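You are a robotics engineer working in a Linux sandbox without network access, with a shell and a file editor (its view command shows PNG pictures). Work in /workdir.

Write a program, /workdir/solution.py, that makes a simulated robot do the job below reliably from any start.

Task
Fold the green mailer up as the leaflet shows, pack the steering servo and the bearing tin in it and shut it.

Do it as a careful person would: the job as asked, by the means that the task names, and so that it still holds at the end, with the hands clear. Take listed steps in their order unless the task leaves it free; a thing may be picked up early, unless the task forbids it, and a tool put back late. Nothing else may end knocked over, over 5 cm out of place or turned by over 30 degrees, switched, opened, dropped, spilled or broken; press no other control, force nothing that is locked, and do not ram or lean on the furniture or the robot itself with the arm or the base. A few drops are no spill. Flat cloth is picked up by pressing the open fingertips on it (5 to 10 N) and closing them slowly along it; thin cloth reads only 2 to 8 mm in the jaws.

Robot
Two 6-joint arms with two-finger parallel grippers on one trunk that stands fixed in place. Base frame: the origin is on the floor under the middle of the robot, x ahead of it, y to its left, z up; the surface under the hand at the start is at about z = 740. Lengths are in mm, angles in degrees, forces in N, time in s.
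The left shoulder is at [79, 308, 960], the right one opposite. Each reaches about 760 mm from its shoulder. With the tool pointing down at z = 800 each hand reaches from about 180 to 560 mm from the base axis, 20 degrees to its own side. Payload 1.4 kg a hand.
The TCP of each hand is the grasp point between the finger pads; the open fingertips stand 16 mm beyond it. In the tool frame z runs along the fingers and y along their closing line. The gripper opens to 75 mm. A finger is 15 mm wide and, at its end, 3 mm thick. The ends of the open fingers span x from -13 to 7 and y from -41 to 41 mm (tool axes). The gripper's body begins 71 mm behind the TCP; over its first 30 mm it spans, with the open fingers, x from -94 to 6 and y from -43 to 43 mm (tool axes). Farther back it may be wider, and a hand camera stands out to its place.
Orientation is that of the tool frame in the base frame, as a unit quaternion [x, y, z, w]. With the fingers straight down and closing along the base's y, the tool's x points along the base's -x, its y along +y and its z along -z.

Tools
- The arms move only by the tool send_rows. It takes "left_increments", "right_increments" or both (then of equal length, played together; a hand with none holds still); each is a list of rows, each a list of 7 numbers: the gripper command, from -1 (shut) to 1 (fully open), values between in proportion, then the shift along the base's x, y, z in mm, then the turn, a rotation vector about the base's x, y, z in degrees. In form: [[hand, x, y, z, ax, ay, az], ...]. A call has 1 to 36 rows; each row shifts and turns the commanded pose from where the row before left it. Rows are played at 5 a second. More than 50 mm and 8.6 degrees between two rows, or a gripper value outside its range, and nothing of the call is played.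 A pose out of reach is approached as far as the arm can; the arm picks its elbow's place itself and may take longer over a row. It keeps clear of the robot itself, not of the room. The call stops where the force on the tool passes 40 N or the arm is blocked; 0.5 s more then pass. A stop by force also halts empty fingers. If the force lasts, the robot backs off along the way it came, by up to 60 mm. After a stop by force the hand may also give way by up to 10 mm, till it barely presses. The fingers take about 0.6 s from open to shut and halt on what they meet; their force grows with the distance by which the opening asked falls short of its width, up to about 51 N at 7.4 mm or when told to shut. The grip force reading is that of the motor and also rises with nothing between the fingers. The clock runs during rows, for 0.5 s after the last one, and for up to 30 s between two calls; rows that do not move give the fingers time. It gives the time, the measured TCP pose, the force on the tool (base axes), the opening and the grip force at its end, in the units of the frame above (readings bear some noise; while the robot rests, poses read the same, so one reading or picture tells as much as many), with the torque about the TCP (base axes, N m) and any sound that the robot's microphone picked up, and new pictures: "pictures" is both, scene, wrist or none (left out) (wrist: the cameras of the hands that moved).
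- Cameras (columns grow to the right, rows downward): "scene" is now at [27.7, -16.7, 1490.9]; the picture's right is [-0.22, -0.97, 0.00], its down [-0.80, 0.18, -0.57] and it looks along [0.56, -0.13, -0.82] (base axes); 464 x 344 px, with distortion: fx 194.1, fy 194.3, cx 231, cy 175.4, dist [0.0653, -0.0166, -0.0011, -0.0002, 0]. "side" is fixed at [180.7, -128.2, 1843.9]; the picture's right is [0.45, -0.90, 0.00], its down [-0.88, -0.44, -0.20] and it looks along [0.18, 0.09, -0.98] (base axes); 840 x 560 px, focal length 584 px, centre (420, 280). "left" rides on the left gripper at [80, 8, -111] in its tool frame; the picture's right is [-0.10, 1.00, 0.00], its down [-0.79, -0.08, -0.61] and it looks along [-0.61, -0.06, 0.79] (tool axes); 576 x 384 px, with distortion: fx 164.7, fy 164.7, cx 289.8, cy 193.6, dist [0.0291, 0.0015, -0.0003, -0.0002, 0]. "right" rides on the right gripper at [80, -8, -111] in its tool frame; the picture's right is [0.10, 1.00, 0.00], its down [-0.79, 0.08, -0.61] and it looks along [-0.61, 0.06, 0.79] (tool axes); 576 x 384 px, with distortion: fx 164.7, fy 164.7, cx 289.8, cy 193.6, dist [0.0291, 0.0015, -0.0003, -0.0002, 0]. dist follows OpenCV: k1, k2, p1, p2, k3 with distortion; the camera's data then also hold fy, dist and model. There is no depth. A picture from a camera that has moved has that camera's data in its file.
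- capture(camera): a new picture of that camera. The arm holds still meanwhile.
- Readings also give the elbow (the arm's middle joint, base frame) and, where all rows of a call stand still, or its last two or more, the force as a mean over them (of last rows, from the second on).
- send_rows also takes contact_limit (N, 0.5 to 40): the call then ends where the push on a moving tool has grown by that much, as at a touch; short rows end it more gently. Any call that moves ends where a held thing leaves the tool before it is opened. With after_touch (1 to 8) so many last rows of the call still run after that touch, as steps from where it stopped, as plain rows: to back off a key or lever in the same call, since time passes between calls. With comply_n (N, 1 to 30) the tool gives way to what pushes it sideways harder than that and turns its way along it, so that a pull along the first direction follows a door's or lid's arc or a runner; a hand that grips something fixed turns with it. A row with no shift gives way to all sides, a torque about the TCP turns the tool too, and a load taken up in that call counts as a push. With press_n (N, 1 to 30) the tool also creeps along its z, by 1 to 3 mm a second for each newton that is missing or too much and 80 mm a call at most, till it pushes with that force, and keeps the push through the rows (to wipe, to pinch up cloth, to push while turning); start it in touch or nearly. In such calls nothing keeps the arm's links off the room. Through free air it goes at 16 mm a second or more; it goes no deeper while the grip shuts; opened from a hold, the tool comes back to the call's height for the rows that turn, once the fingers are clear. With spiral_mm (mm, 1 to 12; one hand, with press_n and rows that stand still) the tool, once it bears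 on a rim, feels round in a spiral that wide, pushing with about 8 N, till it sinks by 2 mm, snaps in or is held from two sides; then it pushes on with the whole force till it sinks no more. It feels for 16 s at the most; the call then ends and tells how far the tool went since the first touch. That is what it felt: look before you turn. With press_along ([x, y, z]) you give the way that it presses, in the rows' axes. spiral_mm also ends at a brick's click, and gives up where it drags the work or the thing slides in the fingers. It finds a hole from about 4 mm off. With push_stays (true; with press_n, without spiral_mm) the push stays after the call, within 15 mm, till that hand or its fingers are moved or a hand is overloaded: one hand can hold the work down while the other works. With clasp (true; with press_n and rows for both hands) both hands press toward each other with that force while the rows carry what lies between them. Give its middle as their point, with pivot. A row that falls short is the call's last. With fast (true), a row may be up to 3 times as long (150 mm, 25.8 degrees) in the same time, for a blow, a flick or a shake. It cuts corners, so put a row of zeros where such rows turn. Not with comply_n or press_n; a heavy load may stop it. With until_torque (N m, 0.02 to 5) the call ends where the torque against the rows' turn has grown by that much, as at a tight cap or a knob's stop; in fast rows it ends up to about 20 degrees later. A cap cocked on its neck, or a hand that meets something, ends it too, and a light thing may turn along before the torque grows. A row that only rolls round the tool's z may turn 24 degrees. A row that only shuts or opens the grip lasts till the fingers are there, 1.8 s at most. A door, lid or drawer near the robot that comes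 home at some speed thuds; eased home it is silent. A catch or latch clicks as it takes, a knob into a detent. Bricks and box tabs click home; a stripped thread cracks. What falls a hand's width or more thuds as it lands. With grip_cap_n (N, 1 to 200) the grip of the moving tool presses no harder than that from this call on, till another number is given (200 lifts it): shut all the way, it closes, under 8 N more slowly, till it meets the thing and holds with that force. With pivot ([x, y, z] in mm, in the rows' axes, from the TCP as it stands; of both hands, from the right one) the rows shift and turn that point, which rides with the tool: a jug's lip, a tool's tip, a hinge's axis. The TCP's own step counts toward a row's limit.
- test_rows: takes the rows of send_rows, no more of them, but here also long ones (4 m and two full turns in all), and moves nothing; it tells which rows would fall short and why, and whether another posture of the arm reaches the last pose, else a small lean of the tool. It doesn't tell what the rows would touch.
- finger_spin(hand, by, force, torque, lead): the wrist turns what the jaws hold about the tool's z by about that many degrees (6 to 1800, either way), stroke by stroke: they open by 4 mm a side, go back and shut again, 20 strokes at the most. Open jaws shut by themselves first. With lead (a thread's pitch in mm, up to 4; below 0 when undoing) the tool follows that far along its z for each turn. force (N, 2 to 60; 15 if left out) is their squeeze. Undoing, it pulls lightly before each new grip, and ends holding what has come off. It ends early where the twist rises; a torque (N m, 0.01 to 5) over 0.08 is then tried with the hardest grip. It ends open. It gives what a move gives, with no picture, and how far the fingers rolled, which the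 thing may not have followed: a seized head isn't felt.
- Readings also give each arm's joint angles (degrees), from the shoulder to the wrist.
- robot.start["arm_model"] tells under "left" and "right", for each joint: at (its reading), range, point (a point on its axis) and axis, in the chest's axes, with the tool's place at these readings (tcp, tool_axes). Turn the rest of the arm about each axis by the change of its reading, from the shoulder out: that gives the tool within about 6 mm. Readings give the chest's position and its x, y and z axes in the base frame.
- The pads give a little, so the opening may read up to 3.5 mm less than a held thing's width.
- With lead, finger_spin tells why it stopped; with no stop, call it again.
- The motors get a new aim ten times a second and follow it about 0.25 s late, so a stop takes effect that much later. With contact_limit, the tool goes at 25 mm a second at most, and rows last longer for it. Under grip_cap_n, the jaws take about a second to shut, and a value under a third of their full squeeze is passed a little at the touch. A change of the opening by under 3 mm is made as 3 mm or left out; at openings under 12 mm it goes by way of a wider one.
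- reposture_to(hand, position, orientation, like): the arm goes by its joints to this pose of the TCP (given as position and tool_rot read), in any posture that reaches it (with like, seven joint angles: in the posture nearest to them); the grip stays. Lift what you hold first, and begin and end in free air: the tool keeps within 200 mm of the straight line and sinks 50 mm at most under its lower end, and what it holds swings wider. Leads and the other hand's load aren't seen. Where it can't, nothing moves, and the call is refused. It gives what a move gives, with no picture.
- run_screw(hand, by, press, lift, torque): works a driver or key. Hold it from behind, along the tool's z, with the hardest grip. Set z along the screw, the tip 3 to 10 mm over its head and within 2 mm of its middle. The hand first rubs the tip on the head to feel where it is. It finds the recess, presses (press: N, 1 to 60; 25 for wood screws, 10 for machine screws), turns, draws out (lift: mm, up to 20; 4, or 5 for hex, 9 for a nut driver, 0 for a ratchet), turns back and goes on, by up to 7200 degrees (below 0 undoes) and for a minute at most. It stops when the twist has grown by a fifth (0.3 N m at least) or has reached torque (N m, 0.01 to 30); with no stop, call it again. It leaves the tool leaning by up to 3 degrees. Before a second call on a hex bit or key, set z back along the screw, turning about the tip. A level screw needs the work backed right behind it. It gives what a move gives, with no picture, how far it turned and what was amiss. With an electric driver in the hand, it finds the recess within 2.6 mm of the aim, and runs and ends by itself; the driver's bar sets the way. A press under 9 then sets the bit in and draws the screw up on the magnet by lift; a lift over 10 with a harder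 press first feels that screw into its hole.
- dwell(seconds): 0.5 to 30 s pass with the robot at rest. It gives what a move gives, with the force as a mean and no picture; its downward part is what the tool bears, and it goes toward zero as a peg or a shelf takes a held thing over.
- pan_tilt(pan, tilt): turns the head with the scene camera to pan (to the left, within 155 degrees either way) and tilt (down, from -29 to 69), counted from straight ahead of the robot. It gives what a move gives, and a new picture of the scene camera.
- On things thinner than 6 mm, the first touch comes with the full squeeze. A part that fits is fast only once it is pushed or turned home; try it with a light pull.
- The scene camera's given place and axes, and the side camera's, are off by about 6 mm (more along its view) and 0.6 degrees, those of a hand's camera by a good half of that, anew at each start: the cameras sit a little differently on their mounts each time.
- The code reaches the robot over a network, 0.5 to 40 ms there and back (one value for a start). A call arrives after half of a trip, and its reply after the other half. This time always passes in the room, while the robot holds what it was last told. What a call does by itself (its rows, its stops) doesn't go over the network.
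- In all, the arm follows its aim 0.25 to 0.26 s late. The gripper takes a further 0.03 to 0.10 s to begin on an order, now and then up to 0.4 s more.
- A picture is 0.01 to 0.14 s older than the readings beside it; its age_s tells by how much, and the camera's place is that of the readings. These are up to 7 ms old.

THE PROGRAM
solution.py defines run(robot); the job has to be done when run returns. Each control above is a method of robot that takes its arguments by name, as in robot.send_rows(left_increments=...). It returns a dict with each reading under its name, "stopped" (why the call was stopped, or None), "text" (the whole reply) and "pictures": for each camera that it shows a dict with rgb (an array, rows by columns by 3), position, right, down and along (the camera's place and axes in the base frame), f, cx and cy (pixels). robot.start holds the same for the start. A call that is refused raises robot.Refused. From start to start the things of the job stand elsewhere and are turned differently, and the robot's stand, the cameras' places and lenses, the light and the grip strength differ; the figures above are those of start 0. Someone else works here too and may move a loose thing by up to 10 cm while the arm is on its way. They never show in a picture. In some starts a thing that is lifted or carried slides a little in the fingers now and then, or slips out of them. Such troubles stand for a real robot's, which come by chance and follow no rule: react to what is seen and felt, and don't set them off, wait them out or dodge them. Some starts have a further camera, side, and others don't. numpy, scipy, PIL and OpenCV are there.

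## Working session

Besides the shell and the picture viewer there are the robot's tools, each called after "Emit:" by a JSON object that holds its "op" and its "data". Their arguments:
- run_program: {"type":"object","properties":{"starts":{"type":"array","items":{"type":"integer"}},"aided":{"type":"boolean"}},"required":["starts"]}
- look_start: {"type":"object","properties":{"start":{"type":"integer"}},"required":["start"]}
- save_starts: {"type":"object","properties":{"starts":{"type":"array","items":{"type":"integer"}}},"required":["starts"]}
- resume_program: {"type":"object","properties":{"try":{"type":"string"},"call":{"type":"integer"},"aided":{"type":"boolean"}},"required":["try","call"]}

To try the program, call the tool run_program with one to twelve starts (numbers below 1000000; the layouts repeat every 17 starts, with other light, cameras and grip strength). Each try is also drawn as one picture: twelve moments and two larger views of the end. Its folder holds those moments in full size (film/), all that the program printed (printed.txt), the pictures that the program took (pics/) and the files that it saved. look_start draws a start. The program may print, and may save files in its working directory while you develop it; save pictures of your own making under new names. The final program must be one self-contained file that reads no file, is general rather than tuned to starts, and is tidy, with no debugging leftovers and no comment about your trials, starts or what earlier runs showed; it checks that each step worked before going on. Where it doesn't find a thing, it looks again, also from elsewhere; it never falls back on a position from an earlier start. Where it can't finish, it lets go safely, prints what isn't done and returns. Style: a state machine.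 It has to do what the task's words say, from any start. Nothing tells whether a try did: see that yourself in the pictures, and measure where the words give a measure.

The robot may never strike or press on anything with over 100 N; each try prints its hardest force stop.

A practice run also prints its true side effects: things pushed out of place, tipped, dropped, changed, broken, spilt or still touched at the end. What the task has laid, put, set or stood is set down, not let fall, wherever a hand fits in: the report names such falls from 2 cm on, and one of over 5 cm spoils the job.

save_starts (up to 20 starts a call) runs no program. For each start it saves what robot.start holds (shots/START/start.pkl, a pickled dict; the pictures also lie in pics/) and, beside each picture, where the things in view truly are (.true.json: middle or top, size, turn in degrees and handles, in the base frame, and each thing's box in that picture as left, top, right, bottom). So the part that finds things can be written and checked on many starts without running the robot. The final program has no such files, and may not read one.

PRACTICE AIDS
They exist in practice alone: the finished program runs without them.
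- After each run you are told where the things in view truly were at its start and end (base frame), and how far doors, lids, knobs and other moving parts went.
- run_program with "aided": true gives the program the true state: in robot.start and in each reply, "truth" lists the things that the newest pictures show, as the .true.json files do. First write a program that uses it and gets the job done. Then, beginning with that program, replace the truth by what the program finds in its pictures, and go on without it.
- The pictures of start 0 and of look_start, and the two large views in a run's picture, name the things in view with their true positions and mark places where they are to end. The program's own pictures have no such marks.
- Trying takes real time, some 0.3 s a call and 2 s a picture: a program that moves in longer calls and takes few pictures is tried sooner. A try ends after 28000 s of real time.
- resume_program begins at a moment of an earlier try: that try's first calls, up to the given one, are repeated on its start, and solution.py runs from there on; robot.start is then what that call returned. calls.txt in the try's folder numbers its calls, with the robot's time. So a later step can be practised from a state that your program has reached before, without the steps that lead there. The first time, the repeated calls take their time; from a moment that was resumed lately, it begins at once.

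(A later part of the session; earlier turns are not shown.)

```bash
cd /workdir && ls src dev && wc -l src/*
```

```text
dev:
cam.py
dry.py
ed.py
fit0.py
geo.py
harness.py
kin.py
lg.py
load.py
mk.py
ob.py
orient.py
plan.py
reobs.py
replay.py
sheet.py

src:
a_base.py
b_card.py
c_arm.py
d_sight.py
e_rig.py
f_bench.py
g_flat.py
h_fold.py
i_lid.py
j_pack.py
k_job.py
z_run.py
   62 src/a_base.py
  131 src/b_card.py
  121 src/c_arm.py
  309 src/d_sight.py
  226 src/e_rig.py
  183 src/f_bench.py
  132 src/g_flat.py
  218 src/h_fold.py
  141 src/i_lid.py
  107 src/j_pack.py
  115 src/k_job.py
    2 src/z_run.py
 1747 total
```

```bash
cd /workdir && cat src/a_*.py src/b_*.py src/c_*.py
```

```text
import re
from collections import Counter
from typing import NamedTuple

import cv2
import numpy as np
from numpy.linalg import norm
from scipy.optimize import least_squares
from scipy.spatial import cKDTree
from scipy.spatial.transform import Rotation

HANDS = ("left", "right")
EX, EY, EZ = np.eye(3)
TABLE = 740.0
FIELD = ((0, 900), (-750, 750))  # the part of the room that is searched, in x and y


def vec(*values):
    return np.array(values, float)


def unit(v):
    return np.asarray(v, float) / norm(v)


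def skew(v):
    return np.array([[0, -v[2], v[1]], [v[2], 0, -v[0]], [-v[1], v[0], 0]])


def turn(axis, degrees):
    k, a = skew(unit(axis)), np.radians(degrees)
    return np.eye(3) + np.sin(a) * k + (1 - np.cos(a)) * k @ k


def from_rotvec(degrees):
    return Rotation.from_rotvec(np.radians(degrees)).as_matrix()


def to_rotvec(matrix):
    return np.degrees(Rotation.from_matrix(matrix).as_rotvec())


def wrap(degrees):
    return (degrees + 180) % 360 - 180


def frame(z, x):
    """Tool axes with the fingers along z and the camera's side toward x."""
    z = unit(z)
    x = unit(np.asarray(x, float) - z * np.dot(x, z))
    return np.column_stack([x, np.cross(z, x), z])


def posture(side, inward, ahead, bearing):
    """Tool axes for the left (side 1) or right (side -1) hand.

    The fingers lean inward and ahead from straight down; the camera bears from the robot's side outward."""
    z = unit([np.tan(np.radians(ahead)), -side * np.tan(np.radians(inward)), -1])
    x = turn(EZ, -side * bearing) @ -EX
    return frame(z, x - (x @ z) / (1 - z[2]) * (z - EZ))


# ------------------------------------------------------------------ the mailer
# Its own frame: x along the base to the right, y toward the lid, z up from the table.

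CARD = 3.0


def mirrored(half):
    return half + [(-x, y) for x, y in reversed(half)]


def build_panels():
    """name: (parent, point on the crease, crease axis, outline in the flat blank)"""
    corner = [(52.5 + 22 * np.cos(a), 248.5 + 22 * np.sin(a)) for a in np.radians([0, 22, 45, 68, 90])]
    notch = [(10.5, -113), (9.1, -107.8), (5.2, -103.9)]
    panels = {
        "base": (None, (0, 0), EX, mirrored([(90.7, -54), (90.7, 54)])),
        "front": ("base", (0, -54), -EX, mirrored([(0.1, -102.5)] + notch[::-1] + [(87.4, -113), (87.4, -54)])),
        "back": ("base", (0, 54), EX, mirrored([(87.4, 54), (87.4, 113)])),
        "lid": ("back", (0, 113), EX, mirrored([(79.2, 113), (79.2, 217.5)])),
        "tuck": ("lid", (0, 217.5), EX, mirrored([(74.5, 217.5)] + corner)),
    }
    ear = [(87.4, 57), (133, 57), (137, 61), (137, 96), (112, 110), (87.4, 111)]
    wing = [(79.2, 116), (90, 118), (102, 125.5), (115, 139), (129, 160), (129, 193), (79.2, 210.5)]
    for s, side in ((1, "R"), (-1, "L")):
        parts = {
            "outer": ("base", 90.7, [(90.7, -54.5), (149.9, -54.5), (149.9, 54.5), (90.7, 54.5)]),
            "top": ("outer" + side, 149.9, [(149.9, -51), (156.6, -51), (156.6, 51), (149.9, 51)]),
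            "inner": ("top" + side, 156.6, [(156.6, -51), (214, -48), (214, 48), (156.6, 51)]),
            "front_ear": ("front", 87.4, [(x, -y) for x, y in reversed(ear)]),
            "back_ear": ("back", 87.4, ear),
            "wing": ("lid", 79.2, wing),
        }
        for name, (parent, x, outline) in parts.items():
            panels[name + side] = (parent, (s * x, 0), -s * EY, [(s * a, b) for a, b in outline[::s]])
    return panels


PANELS = build_panels()
NAMES = list(PANELS)
CREASES = NAMES[1:]
LOCKED = dict(outer=89.6, top=81, inner=99, front_ear=89.5, back_ear=89.5)  # a finished side
CREASE_LENGTHS = dict(front=175, back=175, lid=158, front_ear=54, back_ear=54)


def lineage(name):
    return [] if name == "base" else lineage(PANELS[name][0]) + [name]


def sample_outline(outline, pitch):
    """Points along an outline and the direction of the edge at each."""
    points, tangents = [], []
    for a, b in zip(outline, outline[1:] + outline[:1]):
        a, b = vec(*a, 0), vec(*b, 0)
        n = max(1, round(norm(b - a) / pitch))
        points += [a + (b - a) * (i + 0.5) / n for i in range(n)]
        tangents += [unit(b - a)] * n
    return np.array(points), np.array(tangents)


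def fine_outline(outline):
    points = []
    for a, b in zip(outline, outline[1:] + outline[:1]):
        n = int(np.hypot(b[0] - a[0], b[1] - a[1]) // 25) + 1
        points += list(np.linspace(vec(*a, 0), vec(*b, 0), n, endpoint=False))
    return np.array(points)


EDGES = {name: sample_outline(panel[3], 4.0) for name, panel in PANELS.items()}
OUTLINES = {name: fine_outline(panel[3]) for name, panel in PANELS.items()}


class Mailer:
    """Where the mailer lies and how far each crease is folded."""

    def __init__(self, origin, yaw, angles=None):
        self.origin, self.yaw = np.array(origin, float), float(yaw)
        self.angles = dict(angles or dict.fromkeys(CREASES, 0.0))

    def copy(self, **angles):
        return Mailer(self.origin, self.yaw, {**self.angles, **angles})

    def moved(self, x, y, yaw):
        return Mailer(self.origin + vec(x, y, 0), self.yaw + yaw, self.angles)

    def is_raised(self, panel):
        return abs(self.angles[panel]) > 3 or sum(self.angles[name] for name in lineage(panel)) > 20

    @property
    def axes(self):
        return turn(EZ, self.yaw)

    def to_world(self, point):
        return np.asarray(point, float) @ self.axes.T + self.origin

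    def to_own(self, point):
        return (np.asarray(point, float) - self.origin) @ self.axes

    def placements(self):
        """For each panel the rotation and shift that take the flat blank to the world."""
        placed = {"base": (self.axes, self.origin)}
        for name in CREASES:
            parent, point, axis, _ = PANELS[name]
            rot, shift = placed[parent]
            fold, pivot = turn(axis, self.angles[name]), vec(*point, CARD / 2)
            placed[name] = (rot @ fold, shift + rot @ (pivot - fold @ pivot))
        return placed

    def point(self, panel, x, y, z=0):
        """Where a point of the flat blank is now."""
        rot, shift = self.placements()[panel]
        return rot @ vec(x, y, z) + shift

    def normal(self, panel):
        """The way that a panel's inner face looks."""
        return self.placements()[panel][0][:, 2]

    def crease(self, name):
        """A point on the crease and the axis that it folds about."""
        parent, point, axis, _ = PANELS[name]
        rot, shift = self.placements()[parent]
        return rot @ vec(*point, CARD / 2) + shift, rot @ axis

    def cloud(self):
        """Points all over the card."""
        rims = [EDGES[name][0][::2] @ rot.T + shift for name, (rot, shift) in self.placements().items()]
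        return np.vstack([rim.mean(0) + share * (rim - rim.mean(0)) for rim in rims for share in (1, 0.75, 0.5, 0.2)])

    def outlines(self):
        return [(OUTLINES[name] + CARD / 2 * EZ) @ rot.T + shift for name, (rot, shift) in self.placements().items()]


# ------------------------------------------------------------------ the arms

JOINTS = [0, 1, 3, 4, 5, 6]
SOFTNESS = np.degrees(1 / vec(80, 80, 80, 15, 15, 10))  # degrees that a motor gives for each N m
FLEX = vec(0.04, 0.04, 0.04, 0.6, 0.5, 0.6)  # and the joint beyond the motor
DEADBAND = vec(0.37, 1.05, 0.86, 0.95, 0.92, 0.72)  # degrees that a joint trails by friction
BACKLASH = vec(0.2, 0.08, 0.04, 0.07, 0.07, 0.09)
TIP = vec(-1, 0, 16)  # midway between the fingertips, in the tool frame
CAMERA = vec(87, 0, -136)  # the middle of the hand camera's housing, from TIP
STAND = 170  # how far ahead the robot's own stand reaches
# Balls, from TIP, that cover a finger and the hand's body: x, y, z and radius.
FINGER = np.array([(0, 2, -4, 7), (-6, 3, -16, 13), (-14, 5, -31, 15), (-36, 7, -46, 15), (-5, 7, -50, 14), (-66, 10, -62, 15)])
PALM = np.array([(x, y, -85, 24) for x in (-75, -43, -11) for y in (-27, 27)] + [(-43, 0, -130, 35), (35, 0, -142, 18), (*CAMERA, 33)])

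# How an arm truly stands: joint offsets, sag of joints 2, 4 and 5, shift and tilt of the
# shoulder, shift and turn of the hand's camera. What is expected, and how far it may be off.
ERRORS_EXPECTED = vec(*[0] * 6, 0.07, 0.35, -0.45, 0, 0, 0, 0, -0.2, *[0] * 6)
ERRORS_SPREAD = vec(1, 1, 1, 4, 3, 4, 0.03, 0.2, 0.2, 20, 4, 4, 0.15, 0.2, 3, 3, 3, 0.3, 0.3, 0.3)


def turns(axis, degrees):
    k, a = skew(axis), np.radians(degrees)[:, None, None]
    return np.eye(3) + np.sin(a) * k + (1 - np.cos(a)) * (k @ k)


class Arm:
    """Kinematics of one arm. Joint angles come as rows; poses are those of TIP."""

    def __init__(self, hand, start):
        model, chest = start["arm_model"][hand], vec(*start["chest position"])
        self.hand = hand
        self.at = vec(*model["at"])[JOINTS]
        self.limits = np.array(model["range"])[JOINTS]
        self.points = np.array(model["point"])[JOINTS] + chest
        self.axes = [unit(a) for a in np.array(model["axis"])[JOINTS]]
        self.tool = Rotation.from_matrix(np.transpose(model["tool_axes"])).as_matrix()
        self.tip = model["tcp"] + chest + self.tool @ TIP
        tip, axes = self.read_pose(start)
        camera = View(start["pictures"][hand])
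        self.mount = axes.T @ (camera.position - tip), axes.T @ camera.axes
        self.errors = ERRORS_EXPECTED.copy()

    def read_pose(self, reply):
        axes = Rotation.from_quat(reply[self.hand + "_tool_rot"]).as_matrix()
        return reply[self.hand + "_position"] + axes @ TIP, axes

    def chain(self, q):
        """Tip, tool axes, and each joint's place and axis for an arm without errors."""
        rot, shift = np.tile(np.eye(3), (len(q), 1, 1)), np.zeros((len(q), 3))
        places, axes = [], []
        for point, axis, angle in zip(self.points, self.axes, (q - self.at).T):
            places.append(rot @ point + shift)
            axes.append(rot @ axis)
            rot = rot @ turns(axis, angle)
            shift = places[-1] - rot @ point
        return rot @ self.tip + shift, rot @ self.tool, np.stack(places, 1), np.stack(axes, 1)

    def unchain(self, tips, tools):
        """Joint angles for poses of an arm without errors, and the room left to the joints' ends."""
        q = np.tile(vec(0, 35, 85, 55, 90, 0), (len(tips), 1))
        out = tips - 150 * tools[:, :, 2] - self.points[0]
        q[:, 0] = np.degrees(np.arctan2(out[:, 1], out[:, 0])) * self.axes[0][2]
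        for _ in range(60):
            tip, tool, places, axes = self.chain(q)
            miss = np.hstack([tips - tip, 200 * np.radians(to_rotvec(tools @ tool.transpose(0, 2, 1)))])
            if abs(miss).max() < 0.01:
                break
            jac = np.concatenate([np.cross(axes, tip[:, None] - places), 200 * axes], 2)
            normal = jac @ jac.transpose(0, 2, 1) + 25 * np.eye(6)
            step = np.degrees(np.linalg.solve(normal, jac @ miss[..., None]))[..., 0]
            q += step / np.maximum(1, abs(step).max(1, keepdims=True) / 20)
        q[:, 5] = wrap(q[:, 5])
        room = np.minimum(q - self.limits[:, 0], self.limits[:, 1] - q).min(1)
        return q, np.where(abs(miss).max(1) < 0.5, room, -99)

    def sag(self, q):
        tip, tool, places, axes = self.chain(q)
        middles = np.concatenate([(places[:, 1:5] + places[:, 2:]) / 2, (tip + tool @ vec(-40, 0, -106))[:, None]], 1)
        weights = vec(1.5, 1, 0.45, 0.4, 0.7)[:, None] * -9.81e-3 * EZ
        bent = np.zeros_like(q)
        for j, give in zip((1, 3, 4), self.errors[6:9]):
            moment = np.cross(middles[:, j - 1:] - places[:, j, None], weights[j - 1:]).sum(1)
            bent[:, j] = give * (moment * axes[:, j]).sum(1)
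        return bent

    def shoulder(self):
        tilt = from_rotvec([*self.errors[12:14], 0])
        return tilt, self.errors[9:12] + self.points[0] - tilt @ self.points[0]

    def pose(self, q):
        """Where the hand truly is at these motor angles."""
        tip, tool, _, _ = self.chain(q + self.errors[:6] + self.sag(q))
        tilt, shift = self.shoulder()
        return tip @ tilt.T + shift, tilt @ tool

    def camera(self, q):
        tip, tool = self.pose(q)
        return tip + tool @ (self.mount[0] + self.errors[14:17]), tool @ from_rotvec(self.errors[17:]) @ self.mount[1]

    def solve(self, tips, tools):
        """Motor angles that truly put the hand at these poses, and the room left to the joints' ends."""
        tilt, shift = self.shoulder()
        q, room = self.unchain((np.array(tips) - shift) @ tilt, tilt.T @ np.array(tools))
        q = q - self.errors[:6] - self.sag(q)
        return q, np.where(room > -99, np.minimum(q - self.limits[:, 0], self.limits[:, 1] - q).min(1), room)

    def balls(self, q, openings):
        """Middles and radii of balls that cover the hand and the forearm, in all of these postures."""
        (tips, tools), places = self.pose(q), self.chain(q)[2]
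        fingers = [(FINGER[:, :3] + openings[:, None, None] / 2 * EY) * vec(1, s, 1) for s in (1, -1)]
        own = np.concatenate([*fingers, np.tile(PALM[:, :3], (len(q), 1, 1))], 1)
        forearm = np.linspace(places[:, 3], places[:, 2], 6, axis=1)
        middles = np.concatenate([tips[:, None] + own @ tools.transpose(0, 2, 1), places[:, 4:], forearm], 1)
        return middles.reshape(-1, 3), np.tile(np.r_[FINGER[:, 3], FINGER[:, 3], PALM[:, 3], 36, 32, [44] * 6], len(q))

    def torques(self, q, loads):
        """What each joint has to exert, in N m, for the tip to exert these forces and moments."""
        tip, _, places, axes = self.chain(q)
        return (np.concatenate([np.cross(axes, tip[:, None] - places), axes], 2) @ loads[..., None])[..., 0] / 1000
```

View /workdir/runs/061_start15/film.png

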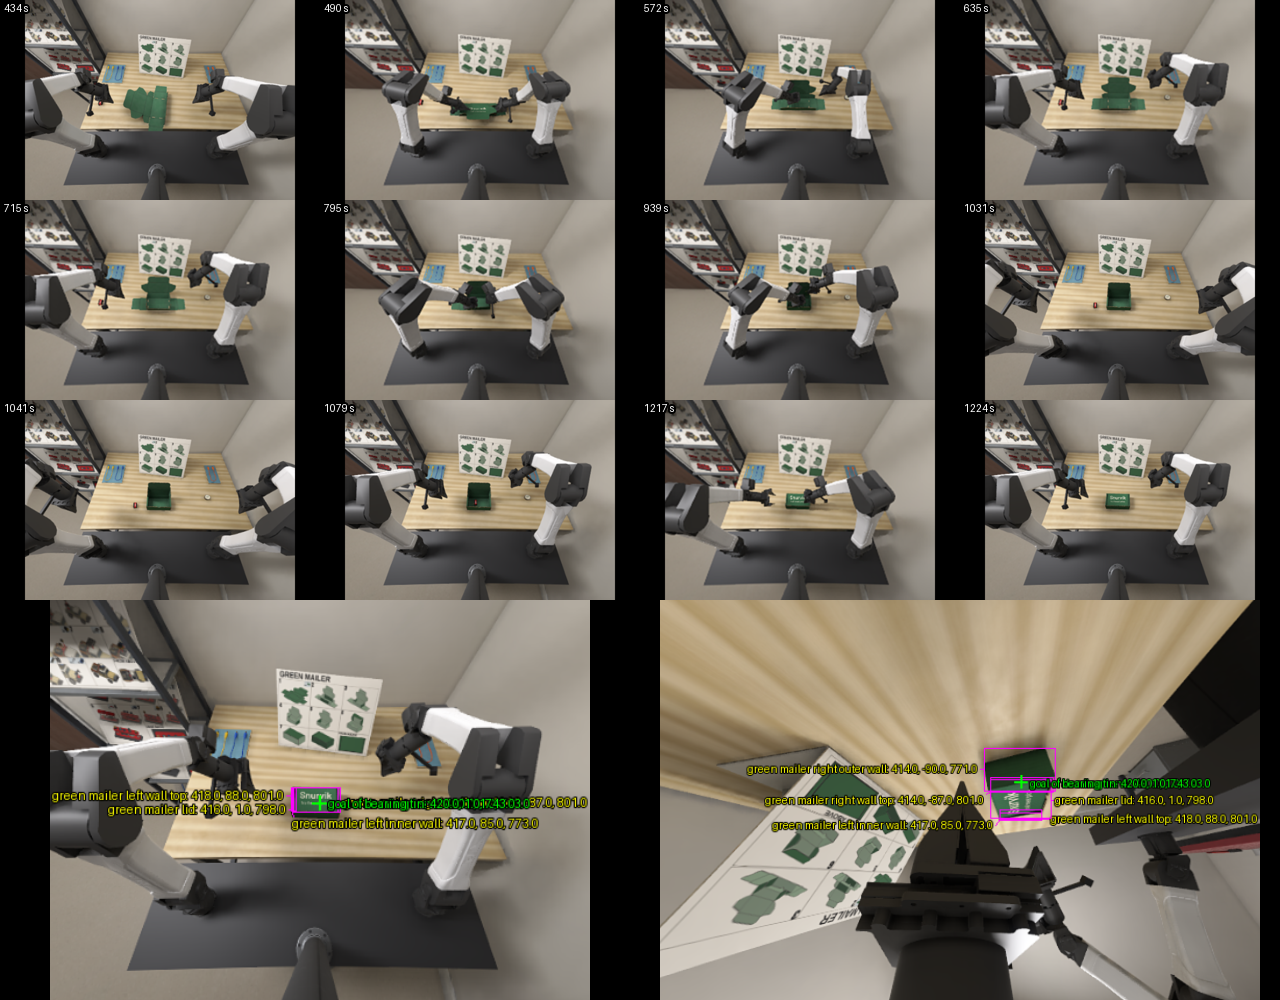

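```bash
cd /workdir && cat src/d_*.py
```

```text
# ------------------------------------------------------------------ seeing

class View:
    """A picture with its camera."""

    def __init__(self, picture):
        self.position = np.array(picture["position"], float)
        self.axes = Rotation.from_matrix(np.transpose([picture[k] for k in ("right", "down", "along")])).as_matrix()
        self.focal = vec(picture["f"], picture.get("fy", picture["f"]))
        self.centre = vec(picture["cx"], picture["cy"])
        self.dist = np.array(picture.get("dist", np.zeros(5)), float)
        self.rgb = picture["rgb"].astype(np.float32)
        self.size = vec(*self.rgb.shape[1::-1])
        red, green, blue = cv2.split(cv2.GaussianBlur(self.rgb, (0, 0), 0.8))
        total = red + green + blue + 25
        self.red = self.rgb[..., 0].copy()
        self.green, self.warm = (green - np.maximum(red, blue)) / total, (red - blue) / total
        woody = (self.green < 0) & (self.warm > 0.06) & (total > 200)
        spots = level_grid((320, 580), (-500, 500), TABLE, 10)
        columns, rows = self.project(spots[self.shows(spots)]).astype(int).T
        wood = np.transpose([self.warm[rows, columns], green[rows, columns]])[woody[rows, columns]]
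        wood_warm, wood_light = np.median(wood, 0) if len(wood) else (0.13, 170)
        self.pallor, self.light = wood_warm - self.warm, green / wood_light  # both against the table's wood
        self.card = self.green > 0.025
        self.wood = (abs(self.green + 0.06) < 0.06) & (self.pallor < 0.045) & (self.light > 0.35)
        self.evidence = np.select([self.card, self.wood, self.light > 0.45], [1, -1, -0.25], 0).astype(np.float32)

    def project(self, points):
        own = (points - self.position) @ self.axes
        flat = own[..., :2] / np.maximum(own[..., 2:], 5)
        r2 = np.minimum((flat * flat).sum(-1, keepdims=True), 6)
        k1, k2, p1, p2, _ = self.dist
        bent = flat * (1 + k1 * r2 + k2 * r2 * r2 + 2 * (flat @ vec(p2, p1))[..., None]) + r2 * vec(p2, p1)
        return np.clip(bent * self.focal + self.centre, -4000, 4000)

    def shows(self, points, margin=3):
        pixels = self.project(points)
        own = (points - self.position) @ self.axes
        inside = ((pixels > margin) & (pixels < self.size - 1 - margin)).all(-1)
        return inside & (own[..., 2] > 20) & (np.hypot(own[..., 0], own[..., 1]) < 2.2 * own[..., 2])

    def gradient(self, points, normals):
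        """Pixels that each point's image moves along its normal for a millimetre along x, y and z."""
        here = self.project(points)
        return np.stack([((self.project(points + 0.1 * e) - here) * normals).sum(1) * 10 for e in np.eye(3)], 1)


def sample(image, pixels):
    return cv2.remap(image, pixels.astype(np.float32), None, cv2.INTER_LINEAR, borderValue=0)


def cover(mailer, view):
    """The pixels that the mailer covers, at twice the picture's size."""
    mask = np.zeros((int(view.size[1] * 2), int(view.size[0] * 2)), np.uint8)
    for name, (rot, shift) in mailer.placements().items():
        faces = [view.project((OUTLINES[name] + z * EZ) @ rot.T + shift) for z in (0, CARD)]
        a, b = [np.round((face * 2 + 0.5) * 8).astype(np.int32) for face in faces]
        for polygon in [a, b, *np.stack([a, np.roll(a, 1, 0), np.roll(b, 1, 0), b], 1)]:
            cv2.fillPoly(mask, [polygon], 255, shift=3)
    return mask


def silhouette(mailer, view):
    """Points on the mailer's outline in the picture: panel, place, pixel and outward normal."""
    mask, found = cover(mailer, view), []
    for index, (name, (rot, shift)) in enumerate(mailer.placements().items()):
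        points, tangents = EDGES[name]
        low, tangents = points @ rot.T + shift, tangents @ rot.T
        high = low + CARD * rot[:, 2]
        at_low, at_high = view.project(low), view.project(high)
        normals = (view.project(low + 0.5 * tangents) - at_low)[:, ::-1] * [1, -1]
        normals /= norm(normals, axis=1, keepdims=True) + 1e-9
        outward = view.project(low + 0.5 * np.cross(tangents, rot[:, 2])) - at_low
        normals *= np.sign((outward * normals).sum(1, keepdims=True))
        upper = ((at_high - at_low) * normals).sum(1, keepdims=True) > 0
        places, pixels = np.where(upper, high, low), np.where(upper, at_high, at_low)
        beyond = pixels[:, None] + normals[:, None] * vec(1.2, 2.5, 4)[:, None]
        keep = view.shows(places) & (sample(mask, beyond * 2 + 0.5) < 60).all(1)
        found.append((np.full(keep.sum(), index), places[keep], pixels[keep], normals[keep]))
    return [np.concatenate(part) for part in zip(*found)]


def find_outline(view, pixels, normals, reach):
    """How far along each normal green card gives way to something lighter, and whether it does."""
    steps = np.arange(-reach - 3, reach + 3.01, 0.5)
    line = pixels[:, None] + normals[:, None] * steps[:, None]
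    evidence, red = sample(view.evidence, line), sample(view.red, line)
    card, table = evidence > 0.5, evidence < -0.4
    c = np.arange(6, len(steps) - 6)
    rise = red[:, c + 1] - red[:, c - 1]
    edge = (card[:, c - 6] | card[:, c - 4]) & table[:, c + 4] & table[:, c + 6]
    edge &= (rise >= np.roll(rise, 1, 1)) & (rise >= np.roll(rise, -1, 1))
    edge &= (rise > 0.2 * (red[:, c + 5] - red[:, c - 5])) & (red[:, c + 5] > 1.25 * red[:, c - 5])
    nearest = c[np.where(edge, abs(steps[c]), 1e3).argmin(1)]
    window = red[np.arange(len(pixels))[:, None], nearest[:, None] + np.arange(-5, 6)]
    dark, light = window[:, :2].mean(1, keepdims=True), window[:, -2:].mean(1, keepdims=True)
    share = np.clip((window[:, 2:-2] - dark) / np.maximum(light - dark, 1), 0, 1)
    return steps[nearest] + 1.75 - 0.5 * share.sum(1), edge.any(1)


def robust_step(jacobian, misses, scale, spread, drift):
    """A Gauss-Newton step that discounts outliers. The unknowns are already drift from their expected values."""
    prior, step = np.diag(1 / spread**2), np.zeros(len(spread))
    for widen in (3, 1, 1, 1, 1):
        weights = 0.25 / (scale**2 + ((misses - jacobian @ step) / widen) ** 2)
        information = jacobian.T @ (jacobian * weights[:, None]) + prior
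        step = np.linalg.solve(information, jacobian.T @ (weights * misses) - prior @ drift)
    return step, information


def place_camera(mailer, view, reaches, shift, tilt):
    """Moves the view's camera, by about shift and tilt, till the mailer's outline fits. Gives the covariance, or None."""
    position, axes, drift, spread = view.position, view.axes, np.zeros(7), np.repeat([shift, tilt, 0.3], [3, 3, 1])
    for reach in reaches:
        _, places, pixels, normals = silhouette(mailer, view)
        if len(places) < 60:
            return None
        misses, seen = find_outline(view, pixels, normals, reach)
        places, misses = places[seen], misses[seen] - drift[6]
        gradient = view.gradient(places, normals[seen])
        jacobian = np.hstack([-gradient, -np.radians(np.cross(places - view.position, gradient)), np.ones((len(places), 1))])
        step, information = robust_step(jacobian, misses, max(0.5, reach / 6), spread, drift)
        drift += step
        view.position, view.axes = position + drift[:3], from_rotvec(drift[3:6]) @ axes
    if (abs(misses - jacobian @ step) < 0.7).sum() < max(100, 0.7 * len(misses)):
        return None
    return np.linalg.inv(information)[:6, :6]


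def levers(mailer, panels, places, creases):
    """How each place moves with the mailer's x, y and yaw and with each of these creases."""
    moves = [np.broadcast_to(EX, places.shape), np.broadcast_to(EY, places.shape), np.radians(np.cross(EZ, places - mailer.origin))]
    for name in creases:
        point, axis = mailer.crease(name)
        carried = np.array([name in lineage(other) for other in NAMES])[panels]
        moves.append(np.radians(np.cross(axis, places - point)) * carried[:, None])
    return np.stack(moves, 2)


def track(mailer, views, creases=(), reaches=(20, 14, 10, 6, 4, 3, 3)):
    """Fits the mailer's place and the angles of these creases to the views."""
    own = 3 + len(creases)
    spread = np.concatenate([vec(15, 15, 6), np.full(len(creases), 15.0)] + [vec(0.7, 0.7, 0.7, 0.15, 0.15, 0.15, 0.3)] * len(views))
    drift, fitted = np.zeros(len(spread)), mailer
    for reach in reaches:
        blocks, all_misses = [], []
        for i, view in enumerate(views):
            panels, places, pixels, normals = silhouette(fitted, view)
            if not len(places):
                continue
            misses, seen = find_outline(view, pixels, normals, reach)
            panels, places, gradient = panels[seen], places[seen], view.gradient(places[seen], normals[seen])
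            block, camera = np.zeros((len(places), len(spread))), slice(own + 7 * i, own + 7 * i + 7)
            block[:, :own] = (gradient[:, None] @ levers(fitted, panels, places, creases))[:, 0]
            block[:, camera] = np.hstack([-gradient, -np.radians(np.cross(places - view.position, gradient)), np.ones((len(places), 1))])
            blocks.append(block)
            all_misses.append(misses[seen] - block[:, camera] @ drift[camera])
        step, information = robust_step(np.vstack(blocks), np.concatenate(all_misses), max(0.5, reach / 6), spread, drift)
        drift += step
        fitted = Mailer(mailer.origin + vec(*drift[:2], 0), mailer.yaw + drift[2], mailer.angles)
        for name, change in zip(creases, drift[3:]):
            fitted.angles[name] = np.clip(fitted.angles[name] + change, -8, 100)
    return fitted


def agreement(mailer, views):
    """Square millimetres of card that the views show where this mailer would be, less what they show else."""
    outlines, total = mailer.outlines(), 0
    points, cuts = np.vstack(outlines), np.cumsum([len(outline) for outline in outlines])[:-1]
    for view in views:
        mask = np.zeros(view.evidence.shape, np.uint8)
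        for polygon in np.split(np.round(view.project(points) * 8).astype(np.int32), cuts):
            cv2.fillPoly(mask, [polygon], 1, shift=3)
        pixel = 1.2 * (view.position[2] - TABLE) / view.focal[0]
        total += cv2.mean(view.evidence, mask)[0] * cv2.countNonZero(mask) * pixel**2
    return total


def search_place(mailer, views):
    """Shifts and turns the mailer, by ever smaller steps, while it agrees better with the views."""
    score = agreement(mailer, views)
    for step in (32, 16, 8, 4, 2):
        for _ in range(12):
            options = [mailer.moved(*(sign * step * e)) for e in np.diag([1, 1, 0.4]) for sign in (1, -1)]
            scores = [agreement(option, views) for option in options]
            if max(scores) <= score:
                break
            mailer, score = options[np.argmax(scores)], max(scores)
    return mailer


def search_creases(mailer, views, creases):
    """Tries these creases at every angle. Each keeps its angle unless another agrees clearly better."""
    expected = mailer.angles
    for name in creases * 2:
        options = [mailer] + [mailer.copy(**{name: angle}) for angle in range(0, 91, 6)]
        doubt = 70 if mailer.is_raised(name) else 200
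        mailer = max(options, key=lambda m: agreement(m, views) - doubt * abs(m.angles[name] - expected[name]) ** 0.5)
    return mailer


def recognise(guesses, views, doubtful, fixed):
    """The mailer as the views show it, from the best of these guesses. Doubtful creases may be at any angle."""
    found = [search_place(search_creases(search_place(guess, views), views, doubtful), views) for guess in guesses]
    best = found[np.argmax([agreement(mailer, views) - 400 * rank for rank, mailer in enumerate(found)])]
    free = [name for name in CREASES if best.is_raised(name) and name not in fixed and "top" not in name]
    return track(best, views, free, (8, 6, 4, 3, 3))


def share_seen(mailer, views):
    """Of what the views show where the mailer is meant to be, how much is card rather than table."""
    masks = [cv2.erode(cover(mailer, view), np.ones((5, 5)))[::2, ::2] > 0 for view in views]
    card = sum(view.card[mask].sum() for view, mask in zip(views, masks))
    return card / (card + sum(view.wood[mask].sum() for view, mask in zip(views, masks)) + 50)


def top_view(view, image, grid):
    """The image laid out on a level grid of places."""
    return sample(image.astype(np.float32), np.where(view.shows(grid, 0)[..., None], view.project(grid), -9))


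def level_grid(xs, ys, height, pitch):
    return np.stack(np.meshgrid(np.arange(*xs, pitch), np.arange(*ys, pitch), [height], indexing="ij"), -1)[:, :, 0]


def stencil(outlines, pitch, half):
    """A square grid, half cells from its middle to each side, that is 1 within the outlines."""
    shape = np.zeros((2 * half + 1,) * 2, np.uint8)
    for outline in outlines:
        cv2.fillPoly(shape, [np.round((outline[:, 1::-1] / pitch + half) * 8).astype(np.int32)], 1, shift=3)
    return shape


def find_blank(view):
    """The flat blank's rough place, and how well it matches, up to 1."""
    pitch, half = 5, 62
    grid = level_grid(*FIELD, TABLE + CARD, pitch)
    plan = np.pad(top_view(view, 1.0 * view.card - view.wood, grid), half)
    best = (-np.inf,)
    for yaw in range(-180, 180, 3):
        shape = stencil(Mailer([0, 0, 0], yaw).outlines(), pitch, half)
        pattern = (2.0 * shape - cv2.dilate(shape, np.ones((7, 7)))).astype(np.float32)
        _, score, _, (column, row) = cv2.minMaxLoc(cv2.matchTemplate(plan, pattern, cv2.TM_CCORR))
        best = max(best, (score / abs(pattern).sum(), yaw, row, column))
    score, yaw, row, column = best
    return Mailer(grid[row, column] - CARD * EZ, yaw), score


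class Table:
    """Where the table's top is free: from near to far in its middle, and by how much around each place."""

    def __init__(self, view, mailer, things):
        pitch = 5
        self.grid = level_grid(*FIELD, TABLE, pitch)
        blank = cv2.dilate(cover(mailer, view), np.ones((13, 13)))[::2, ::2] > 0
        free = top_view(view, view.wood | blank, self.grid) > 0.5
        for place in [thing.place for thing in things if thing.place is not None]:
            free |= norm(self.grid - place, axis=2) < 55
        free = cv2.medianBlur(free.astype(np.uint8), 5)
        self.room = cv2.distanceTransform(free, cv2.DIST_L2, 3) * pitch
        xs, taken = self.grid[:, 0, 0], free[:, abs(self.grid[0, :, 1]) < 180].mean(1) < 0.9
        middle = mailer.origin[0] + 70
        self.near, self.far = xs[taken & (xs < middle)].max(initial=0), xs[taken & (xs > middle)].min(initial=xs[-1])


class Thing:
    """A thing to be packed. Its solid is given by points around its middle, lying with its length along x."""

    def __init__(self, name, solid, width, round_):
        self.name, self.solid, self.width, self.round = name, np.array(solid, float), width, round_
        self.place, self.yaw, self.match = None, 0.0, 0.0

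    def marks(self, view):
        """Two maps of the picture: where it looks like the thing, and where it shows the thing's own sign."""
        if self.round:
            pale = np.clip((view.pallor - 0.02) / 0.03, 0, 1) * ~view.card
            return pale * (view.light > 0.3), pale * (view.light > 0.5)
        dark = np.clip((0.7 - view.light) / 0.25, 0, 1) * ~view.card
        return dark, (view.green < -0.13) & (view.warm > 0.15)

    def spot(self, view, around, span, pitch, enough=0.42):
        """Looks for the thing within span of a place, and tells whether it is there. If not, its place is unknown."""
        half, middle = int(56 / pitch), vec(*around[:2], TABLE + self.solid[:, 2].mean())
        across = vec(-1, 1) * (span + half * pitch)
        grid = level_grid(middle[0] + across, middle[1] + across, middle[2], pitch)
        like, sign, ground = [top_view(view, image, grid) for image in (*self.marks(view), view.wood | view.card)]
        best = (-np.inf,)
        for yaw in [0] if self.round else range(0, 180, 4):
            rays = self.solid @ turn(EZ, yaw).T + vec(*middle[:2], TABLE) - view.position
            shadow = (view.position + rays * (middle - view.position)[2] / rays[:, 2:] - middle)[:, :2]
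            inside = stencil([cv2.convexHull(shadow.astype(np.float32))[:, 0]], pitch, half)
            away = cv2.distanceTransform(1 - inside, cv2.DIST_L2, 3) * pitch
            rim, ring = (away > 0) & (away < 10), (away > 14) & (away < 26)
            means = [cv2.matchTemplate(image, (zone / zone.sum()).astype(np.float32), cv2.TM_CCORR)
                     for image, zone in ((like, inside), (like, rim), (sign, inside), (ground, ring))]
            match = (means[0] - means[1]) * np.minimum(means[2] / 0.08, 1) * np.minimum(means[3] + 0.1, 1) ** 3
            _, score, _, (column, row) = cv2.minMaxLoc(match)
            best = max(best, (score, yaw, row, column))
        self.match, self.yaw, row, column = best
        self.place = vec(*grid[row + half, column + half, :2], TABLE) if self.match > enough else None
        return self.place is not None


def things_to_pack():
    servo = [(x, y, z) for x in (-21, 21) for y in (-14, 14) for z in (0, 20)]
    tin = [(23 * np.cos(a), 23 * np.sin(a), 16) for a in np.radians(range(0, 360, 15))]
    return [Thing("steering servo", servo, 30, False), Thing("bearing tin", tin, 47, True)]
```

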